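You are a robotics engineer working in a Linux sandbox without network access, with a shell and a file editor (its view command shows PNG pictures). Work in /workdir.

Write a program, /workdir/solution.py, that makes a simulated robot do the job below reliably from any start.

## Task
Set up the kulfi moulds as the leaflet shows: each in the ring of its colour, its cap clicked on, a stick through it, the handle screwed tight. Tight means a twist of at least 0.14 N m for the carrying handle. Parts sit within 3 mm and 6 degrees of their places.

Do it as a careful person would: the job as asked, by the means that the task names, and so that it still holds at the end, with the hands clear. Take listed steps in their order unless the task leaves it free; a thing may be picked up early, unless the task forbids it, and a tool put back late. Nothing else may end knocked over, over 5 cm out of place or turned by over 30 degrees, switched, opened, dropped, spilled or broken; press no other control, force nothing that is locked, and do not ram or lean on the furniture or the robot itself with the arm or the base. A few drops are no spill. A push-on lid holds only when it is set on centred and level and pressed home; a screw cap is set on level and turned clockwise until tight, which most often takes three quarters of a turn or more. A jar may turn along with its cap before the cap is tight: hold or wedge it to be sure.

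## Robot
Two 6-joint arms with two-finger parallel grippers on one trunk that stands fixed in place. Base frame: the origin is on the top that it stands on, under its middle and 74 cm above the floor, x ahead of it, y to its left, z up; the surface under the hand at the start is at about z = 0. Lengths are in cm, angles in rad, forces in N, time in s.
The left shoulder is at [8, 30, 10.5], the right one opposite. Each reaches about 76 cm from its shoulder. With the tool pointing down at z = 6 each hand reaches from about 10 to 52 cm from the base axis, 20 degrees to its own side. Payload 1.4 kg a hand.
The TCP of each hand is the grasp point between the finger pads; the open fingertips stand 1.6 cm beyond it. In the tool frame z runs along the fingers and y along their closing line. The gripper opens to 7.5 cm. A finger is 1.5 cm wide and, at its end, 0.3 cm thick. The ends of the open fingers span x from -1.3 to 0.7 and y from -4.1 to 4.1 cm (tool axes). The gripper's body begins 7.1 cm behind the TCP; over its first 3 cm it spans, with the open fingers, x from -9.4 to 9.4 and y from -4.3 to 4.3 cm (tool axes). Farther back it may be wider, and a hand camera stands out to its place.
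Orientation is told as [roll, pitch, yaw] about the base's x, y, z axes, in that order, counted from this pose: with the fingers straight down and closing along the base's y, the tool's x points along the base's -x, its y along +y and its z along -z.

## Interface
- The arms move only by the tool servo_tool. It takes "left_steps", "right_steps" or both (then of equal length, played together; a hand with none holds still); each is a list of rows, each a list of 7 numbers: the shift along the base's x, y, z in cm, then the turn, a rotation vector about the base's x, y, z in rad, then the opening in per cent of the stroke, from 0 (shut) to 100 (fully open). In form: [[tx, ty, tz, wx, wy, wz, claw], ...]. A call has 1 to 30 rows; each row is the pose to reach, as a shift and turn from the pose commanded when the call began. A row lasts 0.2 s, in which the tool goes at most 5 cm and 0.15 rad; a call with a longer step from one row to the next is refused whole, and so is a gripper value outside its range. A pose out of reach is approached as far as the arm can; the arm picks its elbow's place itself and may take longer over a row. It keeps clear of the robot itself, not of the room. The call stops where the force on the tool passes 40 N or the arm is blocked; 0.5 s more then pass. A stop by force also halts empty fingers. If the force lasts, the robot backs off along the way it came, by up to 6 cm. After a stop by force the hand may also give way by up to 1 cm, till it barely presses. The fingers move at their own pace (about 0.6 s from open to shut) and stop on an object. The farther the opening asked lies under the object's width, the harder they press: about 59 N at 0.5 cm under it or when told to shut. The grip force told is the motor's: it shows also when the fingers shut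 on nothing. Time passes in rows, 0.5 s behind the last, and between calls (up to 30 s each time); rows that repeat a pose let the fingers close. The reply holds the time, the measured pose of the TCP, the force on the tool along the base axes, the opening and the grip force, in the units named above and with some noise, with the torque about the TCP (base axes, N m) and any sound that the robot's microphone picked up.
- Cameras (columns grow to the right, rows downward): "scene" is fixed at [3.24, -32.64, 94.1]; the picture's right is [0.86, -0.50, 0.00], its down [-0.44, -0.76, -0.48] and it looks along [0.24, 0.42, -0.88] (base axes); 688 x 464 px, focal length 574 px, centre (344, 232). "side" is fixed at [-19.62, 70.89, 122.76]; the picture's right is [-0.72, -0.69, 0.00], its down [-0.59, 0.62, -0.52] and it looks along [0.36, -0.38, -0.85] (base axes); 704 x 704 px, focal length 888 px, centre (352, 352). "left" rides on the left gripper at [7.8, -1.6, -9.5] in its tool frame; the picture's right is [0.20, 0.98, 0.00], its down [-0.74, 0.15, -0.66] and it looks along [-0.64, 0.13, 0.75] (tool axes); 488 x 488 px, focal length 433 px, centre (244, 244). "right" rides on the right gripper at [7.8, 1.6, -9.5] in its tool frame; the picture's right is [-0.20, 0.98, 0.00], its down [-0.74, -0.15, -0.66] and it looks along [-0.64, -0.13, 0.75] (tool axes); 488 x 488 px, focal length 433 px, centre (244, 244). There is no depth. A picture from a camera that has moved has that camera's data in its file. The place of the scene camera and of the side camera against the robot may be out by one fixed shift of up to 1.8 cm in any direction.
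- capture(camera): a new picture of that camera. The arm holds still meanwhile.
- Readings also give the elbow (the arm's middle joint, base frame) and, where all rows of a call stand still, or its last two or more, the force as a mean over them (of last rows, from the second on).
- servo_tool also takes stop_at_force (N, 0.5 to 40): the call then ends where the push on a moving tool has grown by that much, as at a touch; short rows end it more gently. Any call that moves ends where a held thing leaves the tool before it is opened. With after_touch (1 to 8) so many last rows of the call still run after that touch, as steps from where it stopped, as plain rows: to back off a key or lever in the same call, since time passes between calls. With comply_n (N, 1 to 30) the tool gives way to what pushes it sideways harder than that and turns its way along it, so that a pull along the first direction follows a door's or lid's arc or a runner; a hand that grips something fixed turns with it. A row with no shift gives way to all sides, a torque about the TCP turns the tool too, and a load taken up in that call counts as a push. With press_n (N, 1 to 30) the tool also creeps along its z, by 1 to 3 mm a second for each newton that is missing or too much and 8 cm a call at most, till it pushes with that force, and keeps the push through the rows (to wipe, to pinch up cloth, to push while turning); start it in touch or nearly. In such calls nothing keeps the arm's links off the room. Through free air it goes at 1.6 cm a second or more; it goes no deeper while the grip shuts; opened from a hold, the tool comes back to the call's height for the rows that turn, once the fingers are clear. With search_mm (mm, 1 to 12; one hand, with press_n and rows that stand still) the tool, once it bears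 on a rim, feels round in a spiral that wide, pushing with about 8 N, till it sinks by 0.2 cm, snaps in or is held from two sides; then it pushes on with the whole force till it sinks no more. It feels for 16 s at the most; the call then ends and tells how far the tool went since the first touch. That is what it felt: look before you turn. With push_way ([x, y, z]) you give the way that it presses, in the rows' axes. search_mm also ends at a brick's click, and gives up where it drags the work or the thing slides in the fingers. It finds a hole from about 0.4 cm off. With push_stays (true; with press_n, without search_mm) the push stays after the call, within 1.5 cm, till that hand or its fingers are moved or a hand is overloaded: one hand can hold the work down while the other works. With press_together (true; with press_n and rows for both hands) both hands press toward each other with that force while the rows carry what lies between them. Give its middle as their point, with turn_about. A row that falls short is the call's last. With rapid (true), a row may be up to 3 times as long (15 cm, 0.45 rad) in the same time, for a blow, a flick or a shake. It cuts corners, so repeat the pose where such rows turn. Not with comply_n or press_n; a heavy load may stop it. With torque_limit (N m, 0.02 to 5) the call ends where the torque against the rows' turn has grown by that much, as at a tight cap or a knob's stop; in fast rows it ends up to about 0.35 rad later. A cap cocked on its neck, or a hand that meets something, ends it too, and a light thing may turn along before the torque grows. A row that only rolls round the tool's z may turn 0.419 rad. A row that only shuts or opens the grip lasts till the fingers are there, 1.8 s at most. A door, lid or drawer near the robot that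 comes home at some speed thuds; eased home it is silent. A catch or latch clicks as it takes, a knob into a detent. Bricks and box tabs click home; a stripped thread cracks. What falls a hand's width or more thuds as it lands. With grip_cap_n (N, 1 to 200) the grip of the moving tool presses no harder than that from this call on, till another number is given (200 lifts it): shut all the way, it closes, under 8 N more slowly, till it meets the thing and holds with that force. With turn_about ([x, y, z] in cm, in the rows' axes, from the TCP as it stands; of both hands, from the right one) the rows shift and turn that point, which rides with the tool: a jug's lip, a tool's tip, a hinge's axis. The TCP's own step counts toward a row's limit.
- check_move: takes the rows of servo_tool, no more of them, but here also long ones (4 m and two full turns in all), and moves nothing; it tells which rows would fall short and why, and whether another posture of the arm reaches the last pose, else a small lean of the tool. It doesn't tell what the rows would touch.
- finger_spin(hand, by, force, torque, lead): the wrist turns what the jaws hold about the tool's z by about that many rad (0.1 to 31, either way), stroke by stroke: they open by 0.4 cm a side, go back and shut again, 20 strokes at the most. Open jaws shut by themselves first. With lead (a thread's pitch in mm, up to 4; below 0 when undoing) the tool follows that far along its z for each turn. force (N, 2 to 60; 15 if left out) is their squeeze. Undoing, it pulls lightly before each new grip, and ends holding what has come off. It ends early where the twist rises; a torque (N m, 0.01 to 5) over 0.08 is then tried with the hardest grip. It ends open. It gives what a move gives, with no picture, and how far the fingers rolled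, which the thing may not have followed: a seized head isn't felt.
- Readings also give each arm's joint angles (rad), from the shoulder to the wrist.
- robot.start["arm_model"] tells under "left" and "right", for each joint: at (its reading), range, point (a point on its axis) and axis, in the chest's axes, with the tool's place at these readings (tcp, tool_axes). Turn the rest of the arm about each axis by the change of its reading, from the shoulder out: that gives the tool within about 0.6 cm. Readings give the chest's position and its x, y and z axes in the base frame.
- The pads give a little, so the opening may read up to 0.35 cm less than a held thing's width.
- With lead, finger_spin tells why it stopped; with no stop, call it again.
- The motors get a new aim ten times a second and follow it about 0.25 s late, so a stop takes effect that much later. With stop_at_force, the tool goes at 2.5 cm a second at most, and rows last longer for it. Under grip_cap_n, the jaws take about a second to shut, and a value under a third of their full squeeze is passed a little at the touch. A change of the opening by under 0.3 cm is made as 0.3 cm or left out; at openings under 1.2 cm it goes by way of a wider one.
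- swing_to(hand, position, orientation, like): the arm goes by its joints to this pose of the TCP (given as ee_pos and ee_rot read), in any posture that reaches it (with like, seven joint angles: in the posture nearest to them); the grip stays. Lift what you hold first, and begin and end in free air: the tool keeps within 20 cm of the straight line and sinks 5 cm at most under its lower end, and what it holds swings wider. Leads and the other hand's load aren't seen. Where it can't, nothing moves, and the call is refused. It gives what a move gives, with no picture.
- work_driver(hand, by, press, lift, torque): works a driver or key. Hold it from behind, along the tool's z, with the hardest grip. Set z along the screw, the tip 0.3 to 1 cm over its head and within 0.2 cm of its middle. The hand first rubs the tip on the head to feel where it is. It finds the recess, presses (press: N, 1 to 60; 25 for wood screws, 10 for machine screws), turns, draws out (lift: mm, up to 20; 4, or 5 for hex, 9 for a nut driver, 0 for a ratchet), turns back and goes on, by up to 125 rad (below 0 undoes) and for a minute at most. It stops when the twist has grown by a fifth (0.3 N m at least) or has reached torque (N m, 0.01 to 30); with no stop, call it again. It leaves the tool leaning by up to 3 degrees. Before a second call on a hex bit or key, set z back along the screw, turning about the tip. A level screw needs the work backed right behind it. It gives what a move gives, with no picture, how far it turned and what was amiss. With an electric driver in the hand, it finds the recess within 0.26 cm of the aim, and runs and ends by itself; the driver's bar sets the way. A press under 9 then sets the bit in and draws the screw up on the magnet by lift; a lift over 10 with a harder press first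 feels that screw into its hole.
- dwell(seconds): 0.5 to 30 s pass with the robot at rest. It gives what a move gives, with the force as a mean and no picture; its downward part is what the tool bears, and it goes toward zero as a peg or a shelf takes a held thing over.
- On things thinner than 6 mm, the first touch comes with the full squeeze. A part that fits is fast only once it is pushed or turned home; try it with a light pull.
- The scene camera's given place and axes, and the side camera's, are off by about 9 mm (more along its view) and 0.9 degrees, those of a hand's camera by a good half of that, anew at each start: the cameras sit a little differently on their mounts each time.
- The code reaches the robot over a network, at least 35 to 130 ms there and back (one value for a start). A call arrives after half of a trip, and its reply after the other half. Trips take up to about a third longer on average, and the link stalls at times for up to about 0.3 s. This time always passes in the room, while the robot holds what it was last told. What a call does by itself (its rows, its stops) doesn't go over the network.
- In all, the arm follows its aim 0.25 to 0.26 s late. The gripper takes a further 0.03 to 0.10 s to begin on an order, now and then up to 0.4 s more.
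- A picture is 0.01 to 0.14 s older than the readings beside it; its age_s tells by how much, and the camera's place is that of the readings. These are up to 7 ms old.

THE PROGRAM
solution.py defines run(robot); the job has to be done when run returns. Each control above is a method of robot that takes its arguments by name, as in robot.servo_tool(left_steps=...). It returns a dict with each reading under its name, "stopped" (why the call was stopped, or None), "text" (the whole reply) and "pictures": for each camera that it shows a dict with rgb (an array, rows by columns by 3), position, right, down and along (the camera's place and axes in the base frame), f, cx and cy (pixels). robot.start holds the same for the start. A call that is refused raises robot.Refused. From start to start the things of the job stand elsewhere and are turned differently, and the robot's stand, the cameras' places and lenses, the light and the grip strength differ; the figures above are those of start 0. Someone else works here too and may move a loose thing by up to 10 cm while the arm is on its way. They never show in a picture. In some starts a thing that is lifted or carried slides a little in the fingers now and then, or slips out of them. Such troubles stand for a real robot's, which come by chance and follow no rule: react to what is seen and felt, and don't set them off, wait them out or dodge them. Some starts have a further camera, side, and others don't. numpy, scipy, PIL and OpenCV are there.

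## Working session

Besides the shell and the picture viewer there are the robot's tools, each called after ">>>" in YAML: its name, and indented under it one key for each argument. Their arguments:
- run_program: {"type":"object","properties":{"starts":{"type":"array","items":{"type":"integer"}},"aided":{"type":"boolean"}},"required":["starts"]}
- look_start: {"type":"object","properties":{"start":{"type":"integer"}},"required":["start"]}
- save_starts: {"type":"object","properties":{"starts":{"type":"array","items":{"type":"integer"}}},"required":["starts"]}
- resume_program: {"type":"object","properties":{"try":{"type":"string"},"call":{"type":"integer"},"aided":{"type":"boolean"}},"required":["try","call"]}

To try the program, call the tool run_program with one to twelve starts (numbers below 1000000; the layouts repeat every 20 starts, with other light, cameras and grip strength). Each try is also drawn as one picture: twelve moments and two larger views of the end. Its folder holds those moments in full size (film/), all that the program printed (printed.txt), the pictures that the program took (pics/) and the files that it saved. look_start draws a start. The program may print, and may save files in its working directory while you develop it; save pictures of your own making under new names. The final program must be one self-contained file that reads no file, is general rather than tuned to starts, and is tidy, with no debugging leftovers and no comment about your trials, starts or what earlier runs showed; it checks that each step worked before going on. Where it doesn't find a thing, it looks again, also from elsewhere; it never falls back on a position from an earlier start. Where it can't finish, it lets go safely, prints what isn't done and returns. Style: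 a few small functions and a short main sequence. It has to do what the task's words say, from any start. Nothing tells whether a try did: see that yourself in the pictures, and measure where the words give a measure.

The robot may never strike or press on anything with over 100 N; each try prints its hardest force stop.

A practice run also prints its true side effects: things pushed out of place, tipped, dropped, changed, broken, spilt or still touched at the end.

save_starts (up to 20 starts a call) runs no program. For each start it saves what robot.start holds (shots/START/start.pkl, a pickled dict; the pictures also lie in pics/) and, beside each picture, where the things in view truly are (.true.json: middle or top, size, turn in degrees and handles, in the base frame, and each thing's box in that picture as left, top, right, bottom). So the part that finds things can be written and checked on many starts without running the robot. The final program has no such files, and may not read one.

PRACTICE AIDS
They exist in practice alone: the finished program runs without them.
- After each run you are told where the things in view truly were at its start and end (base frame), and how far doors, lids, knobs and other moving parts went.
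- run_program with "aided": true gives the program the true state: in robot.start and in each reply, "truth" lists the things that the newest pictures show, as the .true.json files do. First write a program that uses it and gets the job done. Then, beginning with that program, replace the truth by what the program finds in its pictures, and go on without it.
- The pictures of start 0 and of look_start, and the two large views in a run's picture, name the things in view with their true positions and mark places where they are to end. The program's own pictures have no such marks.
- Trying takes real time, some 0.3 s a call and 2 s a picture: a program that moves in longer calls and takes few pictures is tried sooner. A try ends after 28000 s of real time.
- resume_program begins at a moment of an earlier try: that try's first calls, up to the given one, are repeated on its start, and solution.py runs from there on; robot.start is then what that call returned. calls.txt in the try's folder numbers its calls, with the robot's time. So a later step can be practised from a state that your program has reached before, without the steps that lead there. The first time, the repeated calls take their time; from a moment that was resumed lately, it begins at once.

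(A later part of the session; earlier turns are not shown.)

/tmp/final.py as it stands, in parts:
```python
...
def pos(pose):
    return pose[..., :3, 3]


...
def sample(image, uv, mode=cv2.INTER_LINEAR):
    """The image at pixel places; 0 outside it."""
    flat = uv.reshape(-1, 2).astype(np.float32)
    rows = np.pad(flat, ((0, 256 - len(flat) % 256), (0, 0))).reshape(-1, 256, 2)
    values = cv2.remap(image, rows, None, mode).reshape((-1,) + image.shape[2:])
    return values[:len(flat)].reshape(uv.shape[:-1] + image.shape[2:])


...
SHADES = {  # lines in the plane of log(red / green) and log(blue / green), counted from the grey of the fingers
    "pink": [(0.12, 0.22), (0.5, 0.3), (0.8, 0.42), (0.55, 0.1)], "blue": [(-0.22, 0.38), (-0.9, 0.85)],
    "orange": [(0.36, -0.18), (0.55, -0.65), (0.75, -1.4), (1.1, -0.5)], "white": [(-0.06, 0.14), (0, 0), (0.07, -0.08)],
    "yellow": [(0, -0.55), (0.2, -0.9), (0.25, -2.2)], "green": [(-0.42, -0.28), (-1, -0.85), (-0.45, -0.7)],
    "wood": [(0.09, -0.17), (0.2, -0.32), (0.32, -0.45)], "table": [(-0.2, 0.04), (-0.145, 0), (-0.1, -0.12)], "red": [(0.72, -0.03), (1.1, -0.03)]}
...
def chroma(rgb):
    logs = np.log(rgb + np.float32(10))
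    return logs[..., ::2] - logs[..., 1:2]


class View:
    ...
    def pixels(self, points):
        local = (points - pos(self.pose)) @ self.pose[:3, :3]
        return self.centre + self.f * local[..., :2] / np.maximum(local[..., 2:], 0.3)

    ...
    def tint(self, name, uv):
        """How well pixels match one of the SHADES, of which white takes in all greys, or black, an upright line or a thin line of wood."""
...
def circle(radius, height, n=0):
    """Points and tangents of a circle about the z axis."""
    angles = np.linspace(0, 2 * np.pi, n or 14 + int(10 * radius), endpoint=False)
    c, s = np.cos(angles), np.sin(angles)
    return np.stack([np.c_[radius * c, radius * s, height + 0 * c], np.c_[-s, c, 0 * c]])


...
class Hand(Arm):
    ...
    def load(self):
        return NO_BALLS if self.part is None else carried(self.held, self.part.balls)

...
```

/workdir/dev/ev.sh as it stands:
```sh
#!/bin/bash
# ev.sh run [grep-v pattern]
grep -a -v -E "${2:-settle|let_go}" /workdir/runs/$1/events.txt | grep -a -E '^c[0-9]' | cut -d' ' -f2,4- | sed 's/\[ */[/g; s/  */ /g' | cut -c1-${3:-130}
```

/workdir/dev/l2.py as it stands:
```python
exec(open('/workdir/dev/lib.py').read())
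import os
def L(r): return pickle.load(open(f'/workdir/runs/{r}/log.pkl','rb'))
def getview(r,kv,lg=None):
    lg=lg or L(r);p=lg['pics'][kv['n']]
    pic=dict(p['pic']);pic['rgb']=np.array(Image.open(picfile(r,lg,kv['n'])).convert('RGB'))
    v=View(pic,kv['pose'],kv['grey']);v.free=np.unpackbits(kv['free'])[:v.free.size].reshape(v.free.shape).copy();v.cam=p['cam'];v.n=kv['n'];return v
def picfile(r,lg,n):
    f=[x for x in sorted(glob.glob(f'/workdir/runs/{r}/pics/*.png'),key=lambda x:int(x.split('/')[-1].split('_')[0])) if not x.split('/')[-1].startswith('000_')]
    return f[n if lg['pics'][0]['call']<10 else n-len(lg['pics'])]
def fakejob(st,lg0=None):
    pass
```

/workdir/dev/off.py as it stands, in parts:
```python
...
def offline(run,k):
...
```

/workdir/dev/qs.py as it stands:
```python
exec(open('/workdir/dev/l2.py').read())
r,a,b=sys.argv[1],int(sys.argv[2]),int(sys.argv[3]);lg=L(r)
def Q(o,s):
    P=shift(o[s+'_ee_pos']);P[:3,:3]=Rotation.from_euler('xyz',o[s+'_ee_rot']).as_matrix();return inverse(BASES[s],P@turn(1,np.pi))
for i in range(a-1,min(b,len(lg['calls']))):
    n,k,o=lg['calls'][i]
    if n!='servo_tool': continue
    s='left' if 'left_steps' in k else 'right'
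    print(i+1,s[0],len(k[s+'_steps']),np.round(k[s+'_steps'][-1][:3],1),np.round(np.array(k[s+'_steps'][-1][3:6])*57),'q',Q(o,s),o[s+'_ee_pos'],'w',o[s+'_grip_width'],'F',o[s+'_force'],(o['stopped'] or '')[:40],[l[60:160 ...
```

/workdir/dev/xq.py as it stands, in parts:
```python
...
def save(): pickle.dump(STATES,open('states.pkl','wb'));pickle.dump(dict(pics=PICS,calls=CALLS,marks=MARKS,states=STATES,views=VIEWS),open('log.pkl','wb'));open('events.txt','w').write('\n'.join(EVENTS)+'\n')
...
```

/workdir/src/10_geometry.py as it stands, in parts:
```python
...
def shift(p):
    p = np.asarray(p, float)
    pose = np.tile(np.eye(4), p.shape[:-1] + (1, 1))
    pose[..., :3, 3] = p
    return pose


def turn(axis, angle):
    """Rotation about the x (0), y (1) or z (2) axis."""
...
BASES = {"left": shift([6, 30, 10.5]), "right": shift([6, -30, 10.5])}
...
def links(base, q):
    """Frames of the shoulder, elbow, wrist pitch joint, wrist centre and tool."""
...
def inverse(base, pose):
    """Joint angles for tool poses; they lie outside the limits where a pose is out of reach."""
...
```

```bash
cd /workdir && cat > dev/t_or.py <<'E'
import sys;A=sys.argv[1:];sys.argv=['x']
exec(open('/workdir/dev/t_stick.py').read())
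run=A[0];lg=L(run);job=offline(run,0);sc=job.scene
cap=sc.caps[2]
P=offline(run,22).scene.caps[2].pose
views=[getview(run,kv,lg) for kv in lg['views']['survey']]
print([h.camera.grey for h in job.hands])
c=np.array([19.,0,1.9])
S=pickle.load(open(f'/workdir/runs/{run}/states.pkl','rb'))
m=[m for m in lg['marks'] if m['shape']=='CAP' and m['shade']=='orange' and m['view']['n'] in(330,331)][0];c=pos(m['pose'])+[0,0,1];print(c)
ims=[]
for v in views:
    uv=v.pixels(c+circle(1.6,0,12)[0]);fr=sample(v.free,uv)
    if fr.mean()<.5: continue
    rgb=sample(v.rgb,uv).astype(float).mean(0)
    print(v.picture.get('n'),rgb.round(),(chroma(rgb)-v.grey).round(2),{k:round(float(v.tint(k,uv).mean()),2) for k in SHADES if v.tint(k,uv).mean()>.05})
    u=v.pixels(c).astype(int);im=np.pad(v.rgb,((80,80),(80,80),(0,0)))[u[1]:u[1]+160,u[0]:u[0]+160];ims.append(im)
Image.fromarray(np.hstack(ims[:10])).save('/workdir/v/m.png')
E
python3 dev/t_or.py 032_start67
```

```text
[array([ 0.06, -0.11], dtype=float32), array([ 0.03, -0.09], dtype=float32)]
[16.25 -0.52  1.98]
2 [255. 203. 149.] [ 0.16 -0.18] {'white': 0.07, 'wood': 0.93}
4 [255. 252. 222.] [-0.05 -0.01] {'white': 0.51, 'wood': 0.34, 'table': 0.15}
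25 [255. 255. 232.] [-0.06  0.02] {'white': 0.56, 'wood': 0.33, 'table': 0.11}
26 [254. 166.  84.] [ 0.35 -0.51] {'orange': 0.11, 'wood': 0.89}
27 [253. 175. 107.] [ 0.3  -0.35] {'orange': 0.08, 'wood': 0.92}
```

View /workdir/v/m.png

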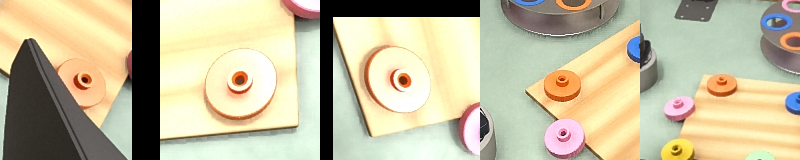

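```bash
cd /workdir && cat > dev/t_body.py <<'E'
exec(open('/workdir/dev/off.py').read())
import glob,re
def Q(o,s):
    P=shift(o[s+'_ee_pos']);P[:3,:3]=Rotation.from_euler('xyz',o[s+'_ee_rot']).as_matrix();return inverse(BASES[s],P@turn(1,np.pi))
for f in sorted(glob.glob('/workdir/runs/03[12]*/log.pkl')):
    run=f.split('/')[-2];lg=L(run);last=None
    for i,(n,k,o) in enumerate(lg['calls']):
        if n=='servo_tool' and 'out of reach' in o['text']:
            s='left' if 'left_steps' in k else 'right';q=Q(o,s)
            if last is not None and abs(q-last).max()<.06: continue
            last=q
            fr=links(BASES[s],q)
            print(run[4:],i+1,s[0],'q',q,'tcp',pos(fr[-1]).round(1),'z',fr[-1][:3,2].round(2),'x',fr[-1][:3,0].round(2),'w',o[s+'_grip_width'],'oq',Q(o,'left' if s=='right' else 'right')[:3],re.findall(r'\(row.*',o['text'])[0][:90])
E
python3 dev/t_body.py | cut -c1-260; sed -n 95,110p src/10_geometry.py
```

```text
start41 833 l q [-1.31  0.98  0.35  1.19  1.07 -1.  ] tcp [ 32.5 -20.   20.6] z [ 0.92 -0.05 -0.39] x [-0.39 -0.1  -0.91] w 4.36 oq [-1.41 -0.39  1.29] (row 1: the arm can't take that pose from this posture; short by 0.9 cm and 0.017 rad)
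start41 834 l q [-1.31  1.01  0.28  1.24  1.07 -1.01] tcp [ 32.5 -19.9  20.4] z [ 0.92 -0.04 -0.39] x [-0.39 -0.09 -0.91] w 4.36 oq [-1.41 -0.39  1.29] (row 1: the arm can't take that pose from this posture; short by 3.0 cm and 0.017 rad)
start43 617 r q [ 1.36  0.51  0.93  1.14 -0.39  0.54] tcp [20.1 15.8 20.8] z [ 0.47  0.4  -0.78] x [-0.6  -0.51 -0.62] w 0.51 oq [ 1.4  -0.41  1.3 ] (row 20: the arm would meet the other arm; short by 1.1 cm and 0.017 rad)
start48 454 l q [-1.33 -0.69  2.69  0.5   0.25 -0.39] tcp [13.4 10.2  4.6] z [ 0.38 -0.5  -0.78] x [-0.52  0.58 -0.63] w 4.93 oq [-1.4  -0.41  1.28] (row 3: the arm would meet the robot's body; short by 1.2 cm and 0.017 rad)
start57 208 l q [ 2.02 -0.06  2.37  1.3  -0.42 -0.92] tcp [10.3 43.9  7. ] z [ 0.55 -0.19 -0.81] x [ 0.82 -0.04  0.56] w 7.49 oq [-1.41 -0.4   1.27] (row 1: the arm would meet the robot's body; short by 0.4 cm and 0.017 rad)
start57 215 l q [ 1.93 -0.15  2.38  1.26 -0.34 -1.  ] tcp [10.5 44.   6.7] z [ 0.43 -0.18 -0.89] x [ 0.89 -0.1   0.45] w 7.49 oq [-1.41 -0.4   1.27] (row 2: the arm would meet the robot's body; short by 0.9 cm and 0.017 rad)
start57 219 l q [ 1.64 -0.26  1.75  1.53 -0.51  0.97] tcp [ 9.6 49.9 20.1] z [ 0.48  0.14 -0.87] x [-0.68 -0.56 -0.46] w 7.49 oq [-1.41 -0.4   1.27] (row 2: joint 4 at its end (1 is at the shoulder); short by 1.3 cm and 0.14 rad)
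start57 220 l q [ 1.64 -0.24  1.64  1.53 -0.49  0.78] tcp [ 9.8 51.1 22.6] z [ 0.46  0.22 -0.86] x [-0.58 -0.66 -0.47] w 7.49 oq [-1.41 -0.4   1.27] (row 2: joint 4 at its end (1 is at the shoulder); short by 1.3 cm and 0.07 rad)
start57 222 l q [ 1.68 -0.11  1.14  1.53 -0.42  0.07] tcp [ 9.7 56.4 32.9] z [ 0.35  0.54 -0.77] x [ 0.02 -0.82 -0.57] w 7.49 oq [-1.41 -0.4   1.27] (row 6: joint 4 at its end (1 is at the shoulder); short by 1.1 cm and 0.07 rad)
start57 223 l q [ 1.69 -0.01  0.87  1.53 -0.53  0.32] tcp [ 9.6 59.2 38.2] z [ 0.43  0.65 -0.63] x [-0.2  -0.62 -0.76] w 7.49 oq [-1.41 -0.4   1.27] (row 4: joint 4 at its end (1 is at the shoulder); short by 2.3 cm and 0.14 rad)
start57 224 l q [ 1.69  0.01  0.81  1.53 -0.53  0.29] tcp [ 9.7 59.7 39.2] z [ 0.43  0.67 -0.61] x [-0.18 -0.6  -0.78] w 7.49 oq [-1.41 -0.4   1.27] (row 1: joint 4 at its end (1 is at the shoulder); short by 2.5 cm and 0.087 rad)
start54 392 l q [-1.46  0.68  1.18  1.    0.02 -0.03] tcp [ 11.4 -15.9   5.6] z [ 0.05 -0.28 -0.96] x [-0.14  0.95 -0.28] w 6.98 oq [-1.4   0.05  0.94] (row 3: the arm would meet the robot's body; short by 0.5 cm and 0.017 rad)
start62 381 l q [-1.43  0.7   1.22  0.98 -0.06  0.14] tcp [ 11.8 -15.3   3.4] z [-0.03 -0.25 -0.97] x [ 0.01  0.97 -0.25] w 6.97 oq [-1.41  0.07  0.91] (row 4: the arm would meet the robot's body; short by 0.9 cm and 0.0 rad)
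start62 846 l q [ 2.49 -0.37  1.23  3.51 -0.25  1.97] tcp [18.4 20.7 45.9] z [ 0.88 -0.36 -0.32] x [-0.48 -0.76 -0.44] w 1.9 oq [1.07 0.6  0.65] (row 27: the arm can't take that pose from this posture; short by 2.9 cm and 0.105 rad)
start67 484 l q [-1.43  0.83  0.95  1.09 -0.12  0.7 ] tcp [ 13.9 -19.3   5. ] z [-0.08 -0.28 -0.96] x [ 0.53  0.8  -0.28] w 7.05 oq [-1.38  0.08  0.87] (row 3: the arm would meet the robot's body; short by 0.6 cm and 0.0 rad)
start75 408 l q [-1.61  0.83  0.93  1.34  0.24  1.53] tcp [ 12.1 -17.6   7.2] z [ 0.23 -0.05 -0.97] x [0.97 0.01 0.23] w 7.0 oq [-1.41  0.08  0.9 ] (row 3: the arm would meet the robot's body; short by 0.7 cm and 0.017 rad)
start75 412 l q [-1.57  0.74  0.99  1.22  0.56 -1.12] tcp [ 11.5 -17.4   8.3] z [ 0.53 -0.15 -0.83] x [-0.76  0.34 -0.55] w 7.0 oq [-1.41  0.08  0.9 ] (row 4: the arm would meet the robot's body; short by 0.6 cm and 0.017 rad)
start75 449 l q [-1.58  0.73  1.19  0.95  0.23  0.58] tcp [ 11.5 -17.3   4.4] z [ 0.22 -0.26 -0.94] x [ 0.54  0.83 -0.11] w 7.0 oq [-1.41  0.08  0.9 ] (row 4: the arm would meet the robot's body; short by 0.7 cm and 0.017 rad)
start77 230 l q [ 2.07 -0.15  2.42  1.28 -0.48 -0.8 ] tcp [10.6 43.4  7.6] z [ 0.57 -0.09 -0.81] x [ 0.8  -0.14  0.58] w 7.46 oq [-1.4   0.03  0.92] (row 1: the arm would meet the robot's body; short by 0.7 cm and 0.035 rad)
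start77 233 l q [ 1.99 -0.06  2.37  1.29 -0.4  -0.96] tcp [10.4 44.2  6.8] z [ 0.52 -0.2  -0.83] x [ 0.84 -0.03  0.54] w 7.46 oq [-1.4   0.03  0.92] (row 1: the arm would meet the robot's body; short by 1.1 cm and 0.017 rad)
start77 241 l q [ 1.65 -0.26  2.4   1.24 -0.56  1.85] tcp [10.1 45.   4.6] z [ 0.55 -0.16 -0.82] x [-0.82  0.08 -0.56] w 7.46 oq [-1.4   0.03  0.92] (row 2: the arm would meet the robot's body; short by 0.8 cm and 0.017 rad)
start77 245 l q [ 1.83 -0.2   2.36  1.26 -0.26 -1.15] tcp [10.7 44.   6.7] z [ 0.31 -0.2  -0.93] x [ 0.94 -0.1   0.34] w 7.46 oq [-1.4   0.03  0.92] (row 1: the arm would meet the robot's body; short by 0.8 cm and 0.035 rad)
start77 250 l q [ 2.01 -0.05  2.37  1.29 -0.41 -0.92] tcp [10.3 43.8  6.8] z [ 0.54 -0.21 -0.82] x [ 0.83 -0.04  0.55] w 7.46 oq [-1.4   0.03  0.92] (row 1: the arm would meet the robot's body; short by 1.0 cm and 0.017 rad)
start77 258 l q [ 1.24 -0.3   2.42  1.12 -0.24  1.42] tcp [10.7 44.4  3.6] z [ 0.2  -0.17 -0.97] x [-0.96  0.15 -0.22] w 7.46 oq [-1.4   0.03  0.92] (row 3: the arm would meet the robot's body; short by 0.8 cm and 0.017 rad)
start77 272 l q [ 1.72 -0.27  2.37  1.26 -0.16 -1.25] tcp [10.7 43.7  6.4] z [ 0.19 -0.18 -0.97] x [ 0.97 -0.13  0.21] w 7.46 oq [-1.4   0.03  0.92] (row 1: the arm would meet the robot's body; short by 0.7 cm and 0.017 rad)
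start77 282 l q [ 1.62 -0.25  2.4   1.24 -0.56  1.85] tcp [10.4 44.9  4.4] z [ 0.54 -0.18 -0.82] x [-0.82  0.1  -0.56] w 7.46 oq [-1.4   0.03  0.92] (row 2: the arm would meet the robot's body; short by 0.5 cm and 0.0 rad)
start77 289 l q [ 1.63 -0.26  2.37  1.31 -0.57  1.83] tcp [10.6 44.2  5.5] z [ 0.55 -0.2  -0.81] x [-0.82  0.06 -0.57] w 7.46 oq [-1.4   0.03  0.92] (row 2: the arm would meet the robot's body; short by 0.4 cm and 0.0 rad)
    """Poses on the straight line from a to b."""
    w = rotvec(b @ inv(a))
    poses = np.array([twist([0, 0, 0, *(w * s)]) @ a for s in shares])
    poses[:, :3, 3] = pos(a) + np.outer(shares, pos(b) - pos(a))
    return poses


# ---------------------------------------------------------------- kinematics

BASES = {"left": shift([6, 30, 10.5]), "right": shift([6, -30, 10.5])}
LOWER = np.array([-2.58, -1.53, 0.45, -1.535, -1.535, -2.059])
UPPER = np.array([2.58, 2.059, 3.054, 1.535, 1.535, 2.059])
UPPER_ARM, FOREARM, WRIST, HAND = 26.4, np.array([24.5, 0, 6.0]), 7.4, np.array([4.4, 0, 16.63])


def links(base, q):
```

```bash
cd /workdir && grep -a -n 'passed its limit' runs/032_start50/events.txt | cut -c1-150 | head; n=$(grep -a 'passed its limit' runs/032_start50/events.txt | head -1 | cut -d' ' -f1 | tr -d c); echo $n; dev/ev.sh 032_start50 'settle|let_go|stops so far.*\]$|fit |inspect' 130 | grep -n -B12 -A12 'FAILED' | head -90; grep -a -n 'stops so far' runs/032_start50/events.txt | awk '{k=$0; sub(/.*stops so far/,"",k); if(k!=p) print; p=k}' | cut -c1-200
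```

```text
83:c136 p36 t293 ## stopped in row 10 (left hand): the force on the tool passed its limit at 40 N (the readings are from after the stop); the commande
84:c136 p36 t293 FAILED the left arm was stopped: stopped in row 10 (left hand): the force on the tool passed its limit at 40 N (the readings are from
1042:c680 p138 t1161 ## stopped in row 11 (left hand): the force on the tool passed its limit at 40 N (the readings are from after the stop); the comm
1043:c680 p138 t1161 FAILED the left arm was stopped: stopped in row 11 (left hand): the force on the tool passed its limit at 40 N (the readings are 
1116:c721 p147 t1223 ## stopped in row 13 (left hand): the force on the tool passed its limit at 40 N (the readings are from after the stop); the comm
1117:c721 p147 t1223 FAILED the left arm was stopped: stopped in row 13 (left hand): the force on the tool passed its limit at 40 N (the readings are 
136
25-p32 dipped [-0.06 0.11 4.37] [-1.3 -0.9 0.3]
26-p32 enter [-0.03 -0.02 3.81] [2.5 -0.7 1.4]
27-p32 MOVE 1 call 102 green mould right 0.6 False 0.2
28-p33 .spot green mould 
29-p34 .spot green mould 
30-p34 .take green mould right cost 0.6 tilt 27 w 4.16 held [-0.25 0. 7.35]
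31-p35 .find_seat [0.29 0.32 1.35 1.42 0.05 -0.79] tilt 5
32-p36 miss [-0.13 0.08] 0.76 [0.04 0.21]
33-p36 ready [0.15 -0. 5.56] [-0.2 0.3 0.3]
34-p36 dipped [-0.07 -0.08 4.37] [-1. 0.4 0.7]
35-p36 enter [0.02 0.05 3.7 ] [2.9 1. 0.3]
36-p36 MOVE 2 call 133 orange mould left 0.6 False 0.1
37:p36 FAILED the left arm was stopped: stopped in row 10 (left hand): the force on the tool passed its limit at 40 N (the readings a
38-p36 MOVE 3 call 136 white mould right 0.7 False 0.1
39-p37 .spot white mould 
40-p38 .spot white mould 
41-p38 .take white mould right cost 0.7 tilt 26 w 4.09 held [-0.19 0. 7.17]
42-p39 .find_seat [0.53 -0.53 2.13 1.15 -0.23 0.45] tilt 25
43-p40 miss [0.07 0.02] 0.86 [0.1 -0.12]
44-p40 ready [0.12 0.04 5.3 ] [-0.1 -0.6 0.9]
45-p40 dipped [-0.29 -0.21 4.23] [1.4 0.3 -0.9]
46-p40 enter [0.21 0.13 4.11] [2.1 0.6 2.2]
47-p40 MOVE 4 call 175 pink mould right 0.8 False 0.1
48-p41 .spot pink mould 
49-p42 .spot pink mould 
--
70-p52 MOVE 7 call 258 blue mould right 0.8 False 0.1
71-p53 .spot blue mould 
72-p54 .spot blue mould 
73-p54 .take blue mould right cost 0.8 tilt 24 w 4.16 held [-0.22 0. 7.27]
74-p55 .find_seat [0.55 0.28 1.39 1.39 -0.06 0.51] tilt 5
75-p56 miss [-0.06 0.01] 0.78 [0.03 -0.32]
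76-p56 ready [0.14 0.09 5.51] [1.5 -0.8 1.1]
77-p56 dipped [0.02 -0.02 4.29] [-0.3 -0.3 0.4]
78-p56 enter [-0.12 0.06 3.65] [2.1 3.3 1.4]
79-p61 MOVE 9 call 299 handle right 1.8 [11.73 -13.43 0.9 ] 1.6
80-p62 .spot handle 
81-p63 .spot handle 
82:p63 FAILED the right arm was stopped: stopped in row 4 (right hand): the held thing left the tool; the commanded pose is now the m
83:p63 FAILED the right hand hasn't got the handle
84-p63 MOVE 10 call 311 yellow cap right 2.6 False 0.3
85-p64 .spot yellow cap 
86-p65 .spot yellow cap 
87-p65 .take yellow cap right cost 2.6 tilt 6 w 5.0 held [-0.34 0. 1.57]
88-p66 .find_seat [0.15 0.05 1.65 1.34 -0.01 -0.06] tilt 6
89-p67 miss [-0.03 0.07] 1.39 [1.15 -0.93]
90-p67 ready [0. -0.05 9.9 ] [-0.3 0.2 0.4]
91-p67 dipped [0.07 -0.06 8.96] [-0.4 0.2 1.5]
92-p67 enter [0.07 -0.06 8.96] [-0.4 0.2 1.5]
93-p67 press [0.05 -0.04 8.8 ] [-0.6 1.3 5. ]
94-p67 press [0.05 -0.07 8.75] [0.2 0.8 10.9]
95-p67 press [0.05 -0.07 8.7 ] [0.6 1.7 16.4]
--
209-p131 .watch [-1.45 28.08 6.77]
210-p133 miss [-0.27 0.01] 1.73 [-0.46 -0.29]
211-p135 miss [-0.08 0.08] 0.64 [-0.26 -0.53]
212-p135 ready [-0.03 -0.03 11.06] [-1.9 -1.4 -2.4]
213-p135 dipped [0.02 -0.15 9.87] [-2.6 -1.4 -2.5]
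214-p135 enter [0.01 0.06 8.57] [0.9 3.3 0.6]
215-p135 stick [-0.02 -0.02 7.56] [1.9 2.2 0.1]
216-p135 MOVE 21 call 666 green stick right 2.3 False 0.0
217-p136 .spot green stick 
218-p137 .spot green stick 
219-p137 .take green stick right cost 2.3 tilt 22 w 0.49 held [-0.25 0. 7.16]
220-p138 .find_seat [0.24 0.04 1.48 1.25 -0.04 0.04] tilt 21
221:p138 FAILED the left arm was stopped: stopped in row 11 (left hand): the force on the tool passed its limit at 40 N (the readings 
222-p138 .watch [-8.88 23.74 9.4 ]
223-p140 miss [-0.45 -0.03] 2.09 [-0.46 1.88]
224-p142 miss [-0.02 0.14] 0.83 [0.22 -0.18]
225-p144 miss [0.02 -0.07] 0.76 [-0.4 -0.86]
226-p144 ready [-0.04 -0.02 10.92] [-1.5 0.7 0.2]
227-p144 dipped [-0.09 0.04 9.82] [-0.7 0. 0.2]
228-p144 enter [-0.04 0.04 8.45] [2.9 0.1 1.2]
229-p144 stick [-0.08 0.01 7.39] [2.9 1.1 2.1]
230-p144 MOVE 22 call 703 pink stick right 1.7 False 0.0
231-p145 .spot pink stick 
232-p146 .spot pink stick 
233-p146 .take pink stick right cost 1.7 tilt 22 w 0.49 held [-0.32 0. 7.58]
234-p147 .find_seat [0.58 0.17 1.31 1.43 -0.34 0.86] tilt 23
235:p147 FAILED the left arm was stopped: stopped in row 13 (left hand): the force on the tool passed its limit at 40 N (the readings 
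236-p147 .watch [1.83 30.32 9.15]
237-p149 miss [-0.84 0.19] 2.3 [-0.13 1.8 ]
238-p151 miss [0.02 0.09] 0.88 [-0.19 -2.42]
239-p151 ready [0.03 0.02 11.04] [-1.7 -0.9 0.1]
240-p151 dipped [0.26 0.15 10.16] [-1. 0.6 0.4]
241-p151 enter [-0.41 -0.15 8.3 ] [-0.3 1.8 1.1]
242-p151 stick [-0.61 -0.23 7.23] [2.1 2.2 1.5]
243-p167 search handle 10 0.68 
244-p167 MOVE 24 call 763 handle right 7.8 False 0.0
245-p168 .spot handle 
83:c136 p36 t293 ## stopped in row 10 (left hand): the force on the tool passed its limit at 40 N (the readings are from after the stop); the commanded pose is now the measured one ['stops so far: 1, 
86:c137 p36 t294 ## None ['stops so far: 1, the hardest at 40 N']
357:c308 p63 t577 ## stopped in row 4 (right hand): the held thing left the tool; the commanded pose is now the measured one ['stops so far: 1, the hardest at 40 N', 'stopped in row 4 (right hand): th
360:c309 p63 t578 ## None ['stops so far: 1, the hardest at 40 N']
1042:c680 p138 t1161 ## stopped in row 11 (left hand): the force on the tool passed its limit at 40 N (the readings are from after the stop); the commanded pose is now the measured one ['stops so far:
1044:c681 p138 t1168 ## None ['stops so far: 2, the hardest at 40 N']
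1116:c721 p147 t1223 ## stopped in row 13 (left hand): the force on the tool passed its limit at 40 N (the readings are from after the stop); the commanded pose is now the measured one ['stops so far:
1118:c722 p147 t1230 ## None ['stops so far: 3, the hardest at 40 N']
1817:c1084 p219 t1880 ## stopped in row 6 (right hand): the torque grew by the amount asked; the commanded pose is now the measured one ['stops so far: 3, the hardest at 40 N', 'stopped in row 6 (righ
1819:c1085 p219 t1880 ## None ['stops so far: 3, the hardest at 40 N']
1891:c1142 p219 t1965 ## stopped in row 5 (right hand): the torque grew by the amount asked; the commanded pose is now the measured one ['stops so far: 3, the hardest at 40 N', 'stopped in row 5 (righ
1893:c1143 p219 t1966 ## None ['stops so far: 3, the hardest at 40 N']
1948:c1187 p219 t2029 ## stopped in row 5 (right hand): the torque grew by the amount asked; the commanded pose is now the measured one ['stops so far: 3, the hardest at 40 N', 'stopped in row 5 (righ
1950:c1188 p219 t2030 ## None ['stops so far: 3, the hardest at 40 N']
1987:c1218 p219 t2073 ## stopped in row 5 (right hand): the torque grew by the amount asked; the commanded pose is now the measured one ['stops so far: 3, the hardest at 40 N', 'stopped in row 5 (righ
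1989:c1219 p219 t2074 ## None ['stops so far: 3, the hardest at 40 N']
2254:c1437 p219 t2375 ## stopped in row 5 (right hand): the torque grew by the amount asked; the commanded pose is now the measured one ['stops so far: 3, the hardest at 40 N', 'stopped in row 5 (righ
2258:c1439 p219 t2377 ## None ['stops so far: 3, the hardest at 40 N']
```

```bash
cd /workdir && python3 dev/qs.py 032_start50 132 138 | cut -c1-220; python3 dev/qs.py 032_start50 678 682| cut -c1-220;  python3 dev/qs.py 032_start50 719 722| cut -c1-220; echo 62;  python3 dev/qs.py 032_start62 838 853| cut -c1-250; python3 - <<'E'
import pickle
lg=pickle.load(open('/workdir/runs/032_start50/log.pkl','rb'))
for i in(135,679,720): print(lg['calls'][i][2]['text'][:900]);import numpy as np;print(np.round(lg['calls'][i][1]['left_steps'],2)[6:15])
E
```

```text
132 r 1 [0. 0. 0.] [ 0. -0. -0.] q [ 0.13  0.09  1.91  0.83  0.37 -0.9 ] [39.13, -22.99, 8.12] w 5.56 F [1.5, 0.8, -0.1]  []
133 r 7 [0.  0.  5.6] [ 0. -0. -0.] q [ 0.13  0.08  1.73  1.04  0.37 -0.9 ] [39.05, -22.98, 12.98] w 5.56 F [0.1, 0.0, -1.1]  []
134 r 30 [-26.  -39.6  20.8] [  -2.  -20. -136.] q [-1.34  0.02  0.98  1.37 -0.   -0.05] [13.43, -62.67, 34.73] w 5.56 F [-0.2, 2.4, -4.0]  []
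135 r 4 [-1.7 -0.5 -0.2] [ 1. -1. -5.] q [-1.39  0.05  0.95  1.4  -0.01  0.  ] [11.81, -63.16, 34.45] w 5.56 F [1.0, 1.2, -2.6]  []
136 l 26 [ 26.1 -46.5 -20.3] [  -7.   12. -106.] q [ 1.06 -0.07  1.22  1.2   0.1   0.  ] [21.31, 60.4, 32.12] w 7.49 F [0.5, -2.7, -3.3] stopped in row 10 (left hand): the force []
137 l 5 [-9.5  2.8  2.2] [-4. -4. 16.] q [ 1.38  0.04  0.9   1.54 -0.08 -0.  ] [13.01, 59.64, 34.45] w 7.42 F [7.6, -14.1, -2.8]  []
138 r 30 [ 37.3  55.6 -13.9] [  4.  12. 109.] q [ 0.49  0.59  0.77  1.24 -0.   -0.03] [48.51, -7.64, 20.87] w 7.45 F [-0.4, 1.1, -0.2]  []
679 r 2 [ 2.1  0.1 -0.2] [-0.  2. -0.] q [ 0.24  0.13  1.38  1.27 -0.03  0.03] [39.02, -22.45, 20.01] w 0.49 F [-2.9, 0.0, -2.5]  []
680 l 30 [ 30.6 -63.9 -18.8] [ -65.  -16. -127.] q [ 1.15  0.06  0.97  1.44 -0.15 -0.05] [22.04, 58.8, 33.38] w 5.54 F [0.2, -2.9, -3.3] stopped in row 11 (left hand): the force []
681 l 30 [ 16.6 -66.3 -15.9] [ -55.    0. -103.] q [-0.56  0.56  1.22  0.78 -0.89 -0.38] [38.33, -6.79, 17.87] w 5.54 F [-0.8, 0.6, 0.3]  []
682 l 4 [-2.3 -2.1 -0.7] [-0.  1. -4.] q [-0.62  0.57  1.23  0.75 -0.91 -0.39] [36.16, -8.86, 17.33] w 5.54 F [0.5, 0.4, 0.2]  []
720 r 3 [ 4.6 -1.2  0.1] [ 2. -1.  1.] q [ 0.48  0.23  1.23  1.39 -0.32  0.76] [38.63, -15.52, 20.79] w 0.49 F [-3.2, -1.1, -2.8]  []
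721 l 30 [ 32.7 -55.5 -15. ] [   5.  -13. -165.] q [ 1.11  0.05  1.    1.4  -0.13  0.17] [22.2, 59.37, 33.08] w 5.54 F [1.7, 0.2, 1.1] stopped in row 13 (left hand): the force []
722 l 30 [ 19.3 -56.4 -14.4] [   0.   -8. -150.] q [-0.48  0.38  1.19  1.18 -0.7   1.09] [40.69, 3.46, 19.59] w 5.54 F [-0.4, 0.6, 1.4]  []
62
838 r 4 [ 0.5  1.  -2.2] [ 0. -1. -0.] q [ 0.19  0.42  1.38  1.12  0.39 -1.12] [45.99, -19.54, 10.78] w 2.97 F [0.1, -0.8, 1.6]  []
840 r 6 [ 0.1  1.1 -2.5] [-1. -0. -0.] q [ 0.22  0.43  1.46  1.02  0.39 -1.08] [46.15, -18.07, 8.37] w 2.97 F [-0.9, -0.5, 1.6]  []
841 r 1 [0. 0. 0.] [0. 0. 0.] q [ 0.23  0.44  1.46  1.02  0.38 -1.08] [46.1, -18.07, 8.22] w 0.5 F [0.8, -0.3, 3.8]  []
842 r 7 [0.1 0.  6. ] [ 0. -0.  0.] q [ 0.23  0.44  1.24  1.24  0.38 -1.08] [45.98, -18.13, 13.62] w 0.5 F [-4.5, -1.2, -1.8]  []
843 r 18 [-21.9  23.1   8.9] [5. 2. 1.] q [ 1.04  0.28  1.19  1.24  0.17 -0.26] [24.39, 4.68, 20.83] w 0.5 F [0.4, -1.1, -1.9]  []
845 r 6 [ 1.5  4.  -0.8] [-6.  1. -0.] q [ 1.07  0.6   0.66  1.46  0.14 -0.24] [26.02, 9.51, 22.07] w 0.5 F [-1.6, -4.0, -2.8]  []
846 l 30 [  5.  -49.8  -1.3] [-42. -25. -67.] q [ 2.49 -0.37  1.23  3.51 -0.25  1.97] [18.38, 20.72, 45.9] w 1.9 F [-0.3, -0.2, 2.3]  ["w 27 (row 27: the arm can't take that pose from this posture; short by 2.9 cm and 0.105 rad)"]
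847 r 2 [0.1 0.1 0. ] [ 0. -0. -0.] q [ 1.07  0.6   0.65  1.46  0.14 -0.24] [26.02, 9.6, 22.16] w 0.5 F [0.4, -0.8, -0.8]  []
848 r 2 [0.  0.1 0. ] [ 0. -0.  0.] q [ 1.07  0.6   0.65  1.46  0.14 -0.24] [26.01, 9.59, 22.14] w 0.5 F [-1.1, -4.0, -2.0]  []
849 r 1 [0.2 0.2 0.5] [ 1. -1.  0.] q [ 1.07  0.6   0.66  1.46  0.14 -0.24] [26.03, 9.53, 21.9] w 0.5 F [2.3, 1.5, 1.3]  []
850 r 1 [0. 0. 0.] [-0.  0.  0.] q [ 1.07  0.6   0.66  1.46  0.14 -0.24] [26.01, 9.53, 21.89] w 1.88 F [-0.3, -1.0, -1.2]  []
851 r 3 [0.8 0.7 1.8] [ 3. -1.  1.] q [ 1.07  0.64  0.49  1.43  0.14 -0.25] [27.52, 11.7, 24.88] w 1.88 F [-2.4, -3.8, -4.0]  []
852 r 30 [ -2.7 -71.2  10. ] [   1.  -16. -135.] q [-1.05  0.15  0.86  1.43  0.02 -0.04] [24.17, -60.87, 33.33] w 1.88 F [0.5, -2.9, 3.9]  []
853 r 10 [-12.6  -2.3   0.8] [ -1.  -1. -23.] q [-1.4   0.06  0.94  1.41  0.01 -0.  ] [11.75, -63.34, 34.11] w 1.88 F [0.6, -2.4, 2.7]  []
time_s: 292.7
left_ee_pos: [21.31, 60.4, 32.12]
left_ee_rot: [0.102, -0.782, 1.051]
left_force: [0.5, -2.7, -3.3]
left_wrist_torque: [0.12, 0.04, -0.05]
left_grip_width: 7.49
left_finger_force: 0.0
left_joint angles: [-1.058, -0.066, 0.0, 1.223, 1.203, 1.667, -0.005]
left_elbow: [6.11, 30.2, 36.8]
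right_ee_pos: [11.82, -63.17, 34.47]
right_ee_rot: [-0.005, -0.742, -1.396]
right_force: [-0.1, 0.1, -0.5]
right_wrist_torque: [0.0, -0.03, -0.02]
right_grip_width: 5.56
right_finger_force: 0.1
right_joint angles: [-1.395, 0.049, 0.0, 0.949, 1.4, 1.578, 0.002]
right_elbow: [6.6, -33.29, 36.9]
left joints allow a turn about the tool's z of: [2.094, -2.094]
chest position: [-0.01, -0.01, 10.49]
chest axes: [[1.0, 0.0, 0.0], [0.0, 1.0, 0.0], [0.0, 0.0, 1.0]]
stops so far: 1, the hardest at 40 N
stopped in row 10 (left hand): the force on the tool passed its limit at 40 N (the readings are from aft
[[ 1.241e+01 -3.040e+00 -3.170e+00 -2.000e-02  0.000e+00 -4.100e-01
   1.000e+02]
 [ 1.556e+01 -4.680e+00 -4.260e+00 -3.000e-02  1.000e-02 -5.200e-01
   1.000e+02]
 [ 1.882e+01 -6.960e+00 -5.520e+00 -4.000e-02  2.000e-02 -6.300e-01
   1.000e+02]
 [ 2.204e+01 -9.950e+00 -6.920e+00 -5.000e-02  3.000e-02 -7.600e-01
   1.000e+02]
 [ 2.494e+01 -1.357e+01 -8.420e+00 -6.000e-02  4.000e-02 -8.900e-01
   1.000e+02]
 [ 2.612e+01 -1.563e+01 -9.200e+00 -7.000e-02  5.000e-02 -9.600e-01
   1.000e+02]
 [ 2.730e+01 -1.768e+01 -9.980e+00 -7.000e-02  5.000e-02 -1.030e+00
   1.000e+02]
 [ 2.816e+01 -1.988e+01 -1.077e+01 -8.000e-02  6.000e-02 -1.090e+00
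   1.000e+02]
 [ 2.901e+01 -2.207e+01 -1.155e+01 -9.000e-02  7.000e-02 -1.160e+00
   1.000e+02]]
time_s: 1161.4
left_ee_pos: [22.04, 58.8, 33.38]
left_ee_rot: [-0.19, -0.668, 1.208]
left_force: [0.2, -2.9, -3.3]
left_wrist_torque: [0.11, 0.02, 0.02]
left_grip_width: 5.54
left_finger_force: 0.0
left_joint angles: [-1.145, 0.058, 0.0, 0.969, 1.438, 1.419, 0.049]
left_elbow: [7.5, 33.2, 36.9]
right_ee_pos: [38.93, -22.48, 20.04]
right_ee_rot: [-0.021, -0.356, 0.209]
right_force: [0.2, -1.2, 0.1]
right_wrist_torque: [0.01, -0.02, 0.03]
right_grip_width: 0.49
right_finger_force: 35.5
right_joint angles: [0.237, 0.131, 0.0, 1.382, 1.274, 1.602, 0.026]
right_elbow: [11.32, -28.67, 36.7]
left joints allow a turn about the tool's z of: [2.094, -2.094]
chest position: [-0.01, -0.01, 10.49]
chest axes: [[1.0, -0.0001, 0.0], [0.0001, 1.0, 0.0], [0.0, 0.0, 1.0]]
stops so far: 2, the hardest at 40 N
stopped in row 11 (left hand): the force on the tool passed its limit at 40 N (the readings are fr
[[ 9.270e+00  8.900e-01 -2.970e+00 -8.000e-02 -9.000e-02 -2.800e-01
   7.413e+01]
 [ 1.138e+01  5.700e-01 -3.340e+00 -9.000e-02 -1.100e-01 -3.400e-01
   7.413e+01]
 [ 1.378e+01  3.000e-02 -3.760e+00 -1.100e-01 -1.300e-01 -4.200e-01
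   7.413e+01]
 [ 1.646e+01 -8.200e-01 -4.280e+00 -1.300e-01 -1.600e-01 -5.000e-01
   7.413e+01]
 [ 1.936e+01 -2.030e+00 -4.840e+00 -1.500e-01 -1.800e-01 -5.900e-01
   7.413e+01]
 [ 2.243e+01 -3.670e+00 -5.450e+00 -1.800e-01 -2.100e-01 -6.800e-01
   7.413e+01]
 [ 2.556e+01 -5.820e+00 -6.180e+00 -2.100e-01 -2.300e-01 -7.900e-01
   7.413e+01]
 [ 2.866e+01 -8.470e+00 -6.910e+00 -2.500e-01 -2.600e-01 -9.000e-01
   7.413e+01]
 [ 3.159e+01 -1.166e+01 -7.730e+00 -3.000e-01 -2.900e-01 -1.010e+00
   7.413e+01]]
time_s: 1223.0
left_ee_pos: [22.2, 59.37, 33.08]
left_ee_rot: [0.016, -0.702, 0.885]
left_force: [1.7, 0.2, 1.1]
left_wrist_torque: [0.29, 0.09, -0.1]
left_grip_width: 5.54
left_finger_force: 0.0
left_joint angles: [-1.108, 0.049, 0.0, 0.998, 1.401, 1.442, -0.171]
left_elbow: [7.5, 32.98, 36.91]
right_ee_pos: [38.62, -15.45, 20.82]
right_ee_rot: [-0.019, -0.426, -0.319]
right_force: [0.0, 0.1, 0.1]
right_wrist_torque: [0.0, 0.0, -0.03]
right_grip_width: 0.49
right_finger_force: 35.4
right_joint angles: [0.483, 0.232, 0.0, 1.227, 1.391, 1.887, 0.761]
right_elbow: [13.21, -26.2, 36.2]
left joints allow a turn about the tool's z of: [1.92, -2.269]
chest position: [-0.01, -0.01, 10.49]
chest axes: [[1.0, -0.0001, 0.0], [0.0001, 1.0, 0.0], [0.0, 0.0, 1.0]]
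stops so far: 3, the hardest at 40 N
stopped in row 13 (left hand): the force on the tool passed its limit at 40 N (the readings are from 
[[ 7.270e+00  3.300e-01 -1.700e+00 -1.000e-02 -1.000e-02 -3.200e-01
   7.413e+01]
 [ 8.820e+00  7.000e-02 -1.990e+00 -1.000e-02 -1.000e-02 -3.900e-01
   7.413e+01]
 [ 1.060e+01 -3.200e-01 -2.320e+00 -1.000e-02 -0.000e+00 -4.700e-01
   7.413e+01]
 [ 1.260e+01 -9.000e-01 -2.700e+00 -1.000e-02 -0.000e+00 -5.600e-01
   7.413e+01]
 [ 1.481e+01 -1.710e+00 -3.130e+00 -1.000e-02 -0.000e+00 -6.600e-01
   7.413e+01]
 [ 1.720e+01 -2.790e+00 -3.610e+00 -1.000e-02 -0.000e+00 -7.700e-01
   7.413e+01]
 [ 1.972e+01 -4.190e+00 -4.150e+00 -0.000e+00 -0.000e+00 -8.900e-01
   7.413e+01]
 [ 2.231e+01 -5.950e+00 -4.730e+00 -0.000e+00 -0.000e+00 -1.020e+00
   7.413e+01]
 [ 2.491e+01 -8.090e+00 -5.360e+00  0.000e+00 -0.000e+00 -1.150e+00
   7.413e+01]]
```

View /workdir/runs/032_start50/film.png

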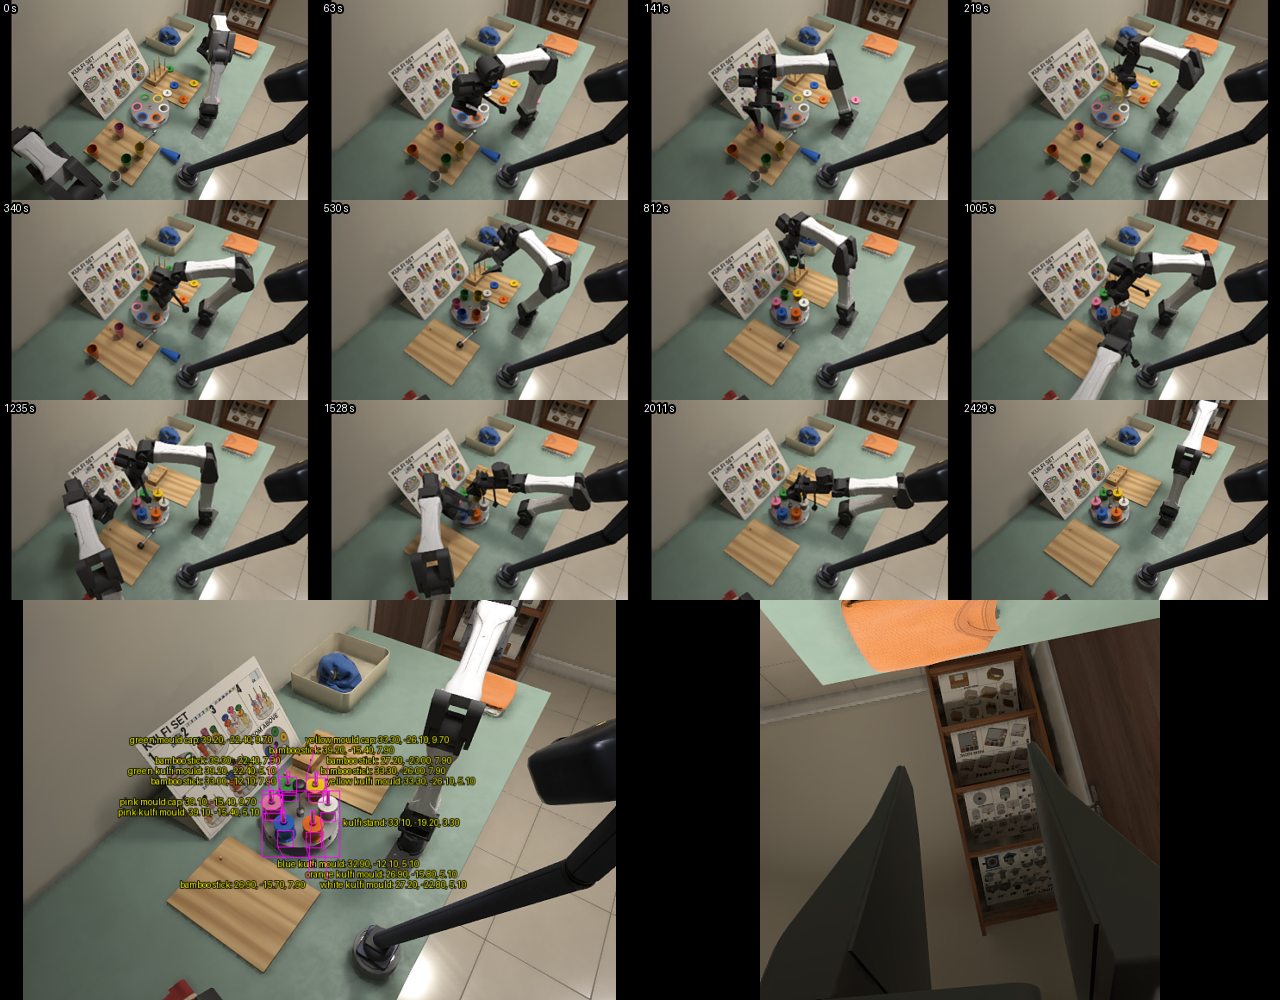

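```bash
cd /workdir && ls runs/032_start50/pics | head -50 | tr '\n' ' '; python3 dev/qs.py 032_start50 1 75 | grep ' l ' | cut -c1-200 | head -50; python3 - <<'E'
from PIL import Image
import glob
fs=sorted(glob.glob('/workdir/runs/032_start50/pics/*.png'))
sel=[f for f in fs[:45] if 'right' not in f][:16]
out=Image.new('RGB',(4*400,4*400))
for i,f in enumerate(sel):
    im=Image.open(f).convert('RGB');im.thumbnail((400,400));out.paste(im,(i%4*400,i//4*400))
out.save('/workdir/v/m.png');print(sel)
E
```

```text
000_left.json 000_left.png 000_right.json 000_right.png 000_scene.json 000_scene.png 000_side.json 000_side.png 006_scene.json 006_scene.png 007_side.json 007_side.png 011_right.json 011_right.png 016_right.json 016_right.png 018_right.json 018_right.png 020_right.json 020_right.png 026_right.json 026_right.png 030_right.json 030_right.png 036_left.json 036_left.png 040_left.json 040_left.png 044_left.json 044_left.png 046_left.json 046_left.png 049_left.json 049_left.png 052_left.json 052_left.png 054_left.json 054_left.png 057_left.json 057_left.png 059_left.json 059_left.png 062_left.json 062_left.png 064_left.json 064_left.png 071_right.json 071_right.png 075_right.json 075_right.png 1 l 7 [-1.   0.  11.1] [ -0. -28.  -0.] q [-0.    0.02  1.43  1.23 -0.02 -0.01] [38.81, 29.49, 22.44] w 7.51 F [2.5, -0.5, 2.4]  []
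4 l 18 [-27.4  33.8  11.7] [ 11. -11.  80.] q [ 1.37  0.03  0.95  1.55 -0.08  0.01] [13.16, 59.2, 33.49] w 7.43 F [5.3, -11.4, -4.5]  []
25 l 30 [  6.9 -66.2  -0.6] [-68.  -1. -54.] q [-0.98 -0.07  1.27  1.32 -0.22 -1.64] [18.66, -2.86, 33.25] w 7.51 F [1.9, -1.6, 1.8]  []
26 l 2 [-0.8 -0.3 -0.1] [ 0.  0. -1.] q [-1.01 -0.07  1.27  1.31 -0.22 -1.66] [17.73, -3.28, 33.3] w 7.51 F [1.8, -0.6, 2.4]  []
28 l 30 [ 8.8  6.2 -7.4] [  68.  -65. -135.] q [-1.28  0.12  1.31  1.4   0.56  0.85] [26.15, 2.87, 26.53] w 7.51 F [-0.4, -0.1, -0.1]  []
29 l 8 [ 0.5 -0.8  0.6] [ 10.  -4. -10.] q [-1.31  0.13  1.31  1.41  0.62  1.07] [26.73, 2.16, 27.31] w 7.51 F [1.0, 0.1, 1.2]  []
31 l 30 [-12.1  -7.4   1. ] [-66.  90. 121.] q [-1.   -0.27  1.87  0.68 -0.48 -1.38] [14.78, -5.22, 27.36] w 7.51 F [0.9, -1.8, 2.2]  []
32 l 11 [-0.4  0.4  2.5] [-5. 19.  6.] q [-0.96 -0.33  1.96  0.57 -0.64 -1.75] [14.26, -4.96, 30.09] w 7.51 F [1.0, -2.1, 1.6]  []
34 l 8 [11.5 14.5 -1.1] [-10.  10.  16.] q [-0.16 -0.39  2.13  0.7  -1.18 -1.5 ] [26.14, 9.56, 29.21] w 7.51 F [2.0, -0.4, 0.3]  []
36 l 23 [ -0.1 -14.1  -6.5] [ 17. -75. -69.] q [-0.81  0.4   1.02  1.39 -0.64  0.12] [25.56, -4.27, 23.13] w 7.51 F [-2.8, 3.0, -3.4]  []
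38 l 12 [-8.9 -0.3  4.3] [ 4. 12. 48.] q [-1.08 -0.03  1.44  1.12 -0.2  -1.01] [16.81, -4.74, 26.69] w 7.51 F [1.6, -2.3, 2.4]  []
40 l 16 [-3.8  5.9  8.8] [-11.  71.  17.] q [-0.73 -0.21  1.67  1.26 -1.15 -1.66] [13.1, 0.85, 35.71] w 7.51 F [2.8, -1.3, 2.1]  []
42 l 12 [15.3 18.4 -8.1] [ 20. -29.  39.] q [ 0.19 -0.31  1.78  1.38 -0.81 -1.05] [28.64, 19.42, 28.06] w 7.51 F [1.8, -0.5, 0.7]  []
44 l 19 [-20.4 -35.8  -1. ] [  1. -23. -77.] q [-1.26  0.38  1.06  1.12 -0.58 -1.03] [7.69, -15.63, 26.95] w 7.51 F [-0.7, 3.5, -2.6]  []
46 l 8 [-9.1  0.5 11.9] [ 5. 14. 23.] q [-1.52  0.4   0.56  1.38 -0.31 -1.75] [-1.11, -15.57, 39.13] w 7.51 F [-0.4, 2.7, -4.3]  []
48 l 12 [  8.6  20.1 -12.9] [ -4.  -3. -15.] q [-0.93 -0.32  1.86  1.22 -0.78 -0.91] [7.42, 4.25, 25.71] w 7.51 F [0.6, -1.5, 1.2]  []
50 l 30 [ 4.7 58.8  8.4] [ 80. -25.  92.] q [ 1.35  0.03  0.94  1.53 -0.08  0.01] [14.0, 59.29, 33.85] w 7.42 F [6.6, -12.2, -3.4]  []
51 l 2 [-0.8  0.2  0.1] [0. 0. 1.] q [ 1.36  0.03  0.93  1.54 -0.07  0.01] [13.37, 59.38, 33.93] w 7.42 F [8.5, -13.9, -2.3]  []
69 l 3 [-1.6  4.3  0.4] [7. 1. 6.] q [ 1.39  0.02  0.96  1.5  -0.07  0.01] [12.76, 60.08, 33.67] w 7.34 F [11.1, -19.6, 0.0]  []
['/workdir/runs/032_start50/pics/000_left.png', '/workdir/runs/032_start50/pics/000_scene.png', '/workdir/runs/032_start50/pics/000_side.png', '/workdir/runs/032_start50/pics/006_scene.png', '/workdir/runs/032_start50/pics/007_side.png', '/workdir/runs/032_start50/pics/036_left.png', '/workdir/runs/032_start50/pics/040_left.png', '/workdir/runs/032_start50/pics/044_left.png', '/workdir/runs/032_start50/pics/046_left.png', '/workdir/runs/032_start50/pics/049_left.png', '/workdir/runs/032_start50/pics/052_left.png', '/workdir/runs/032_start50/pics/054_left.png', '/workdir/runs/032_start50/pics/057_left.png',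 '/workdir/runs/032_start50/pics/059_left.png', '/workdir/runs/032_start50/pics/062_left.png', '/workdir/runs/032_start50/pics/064_left.png']
```

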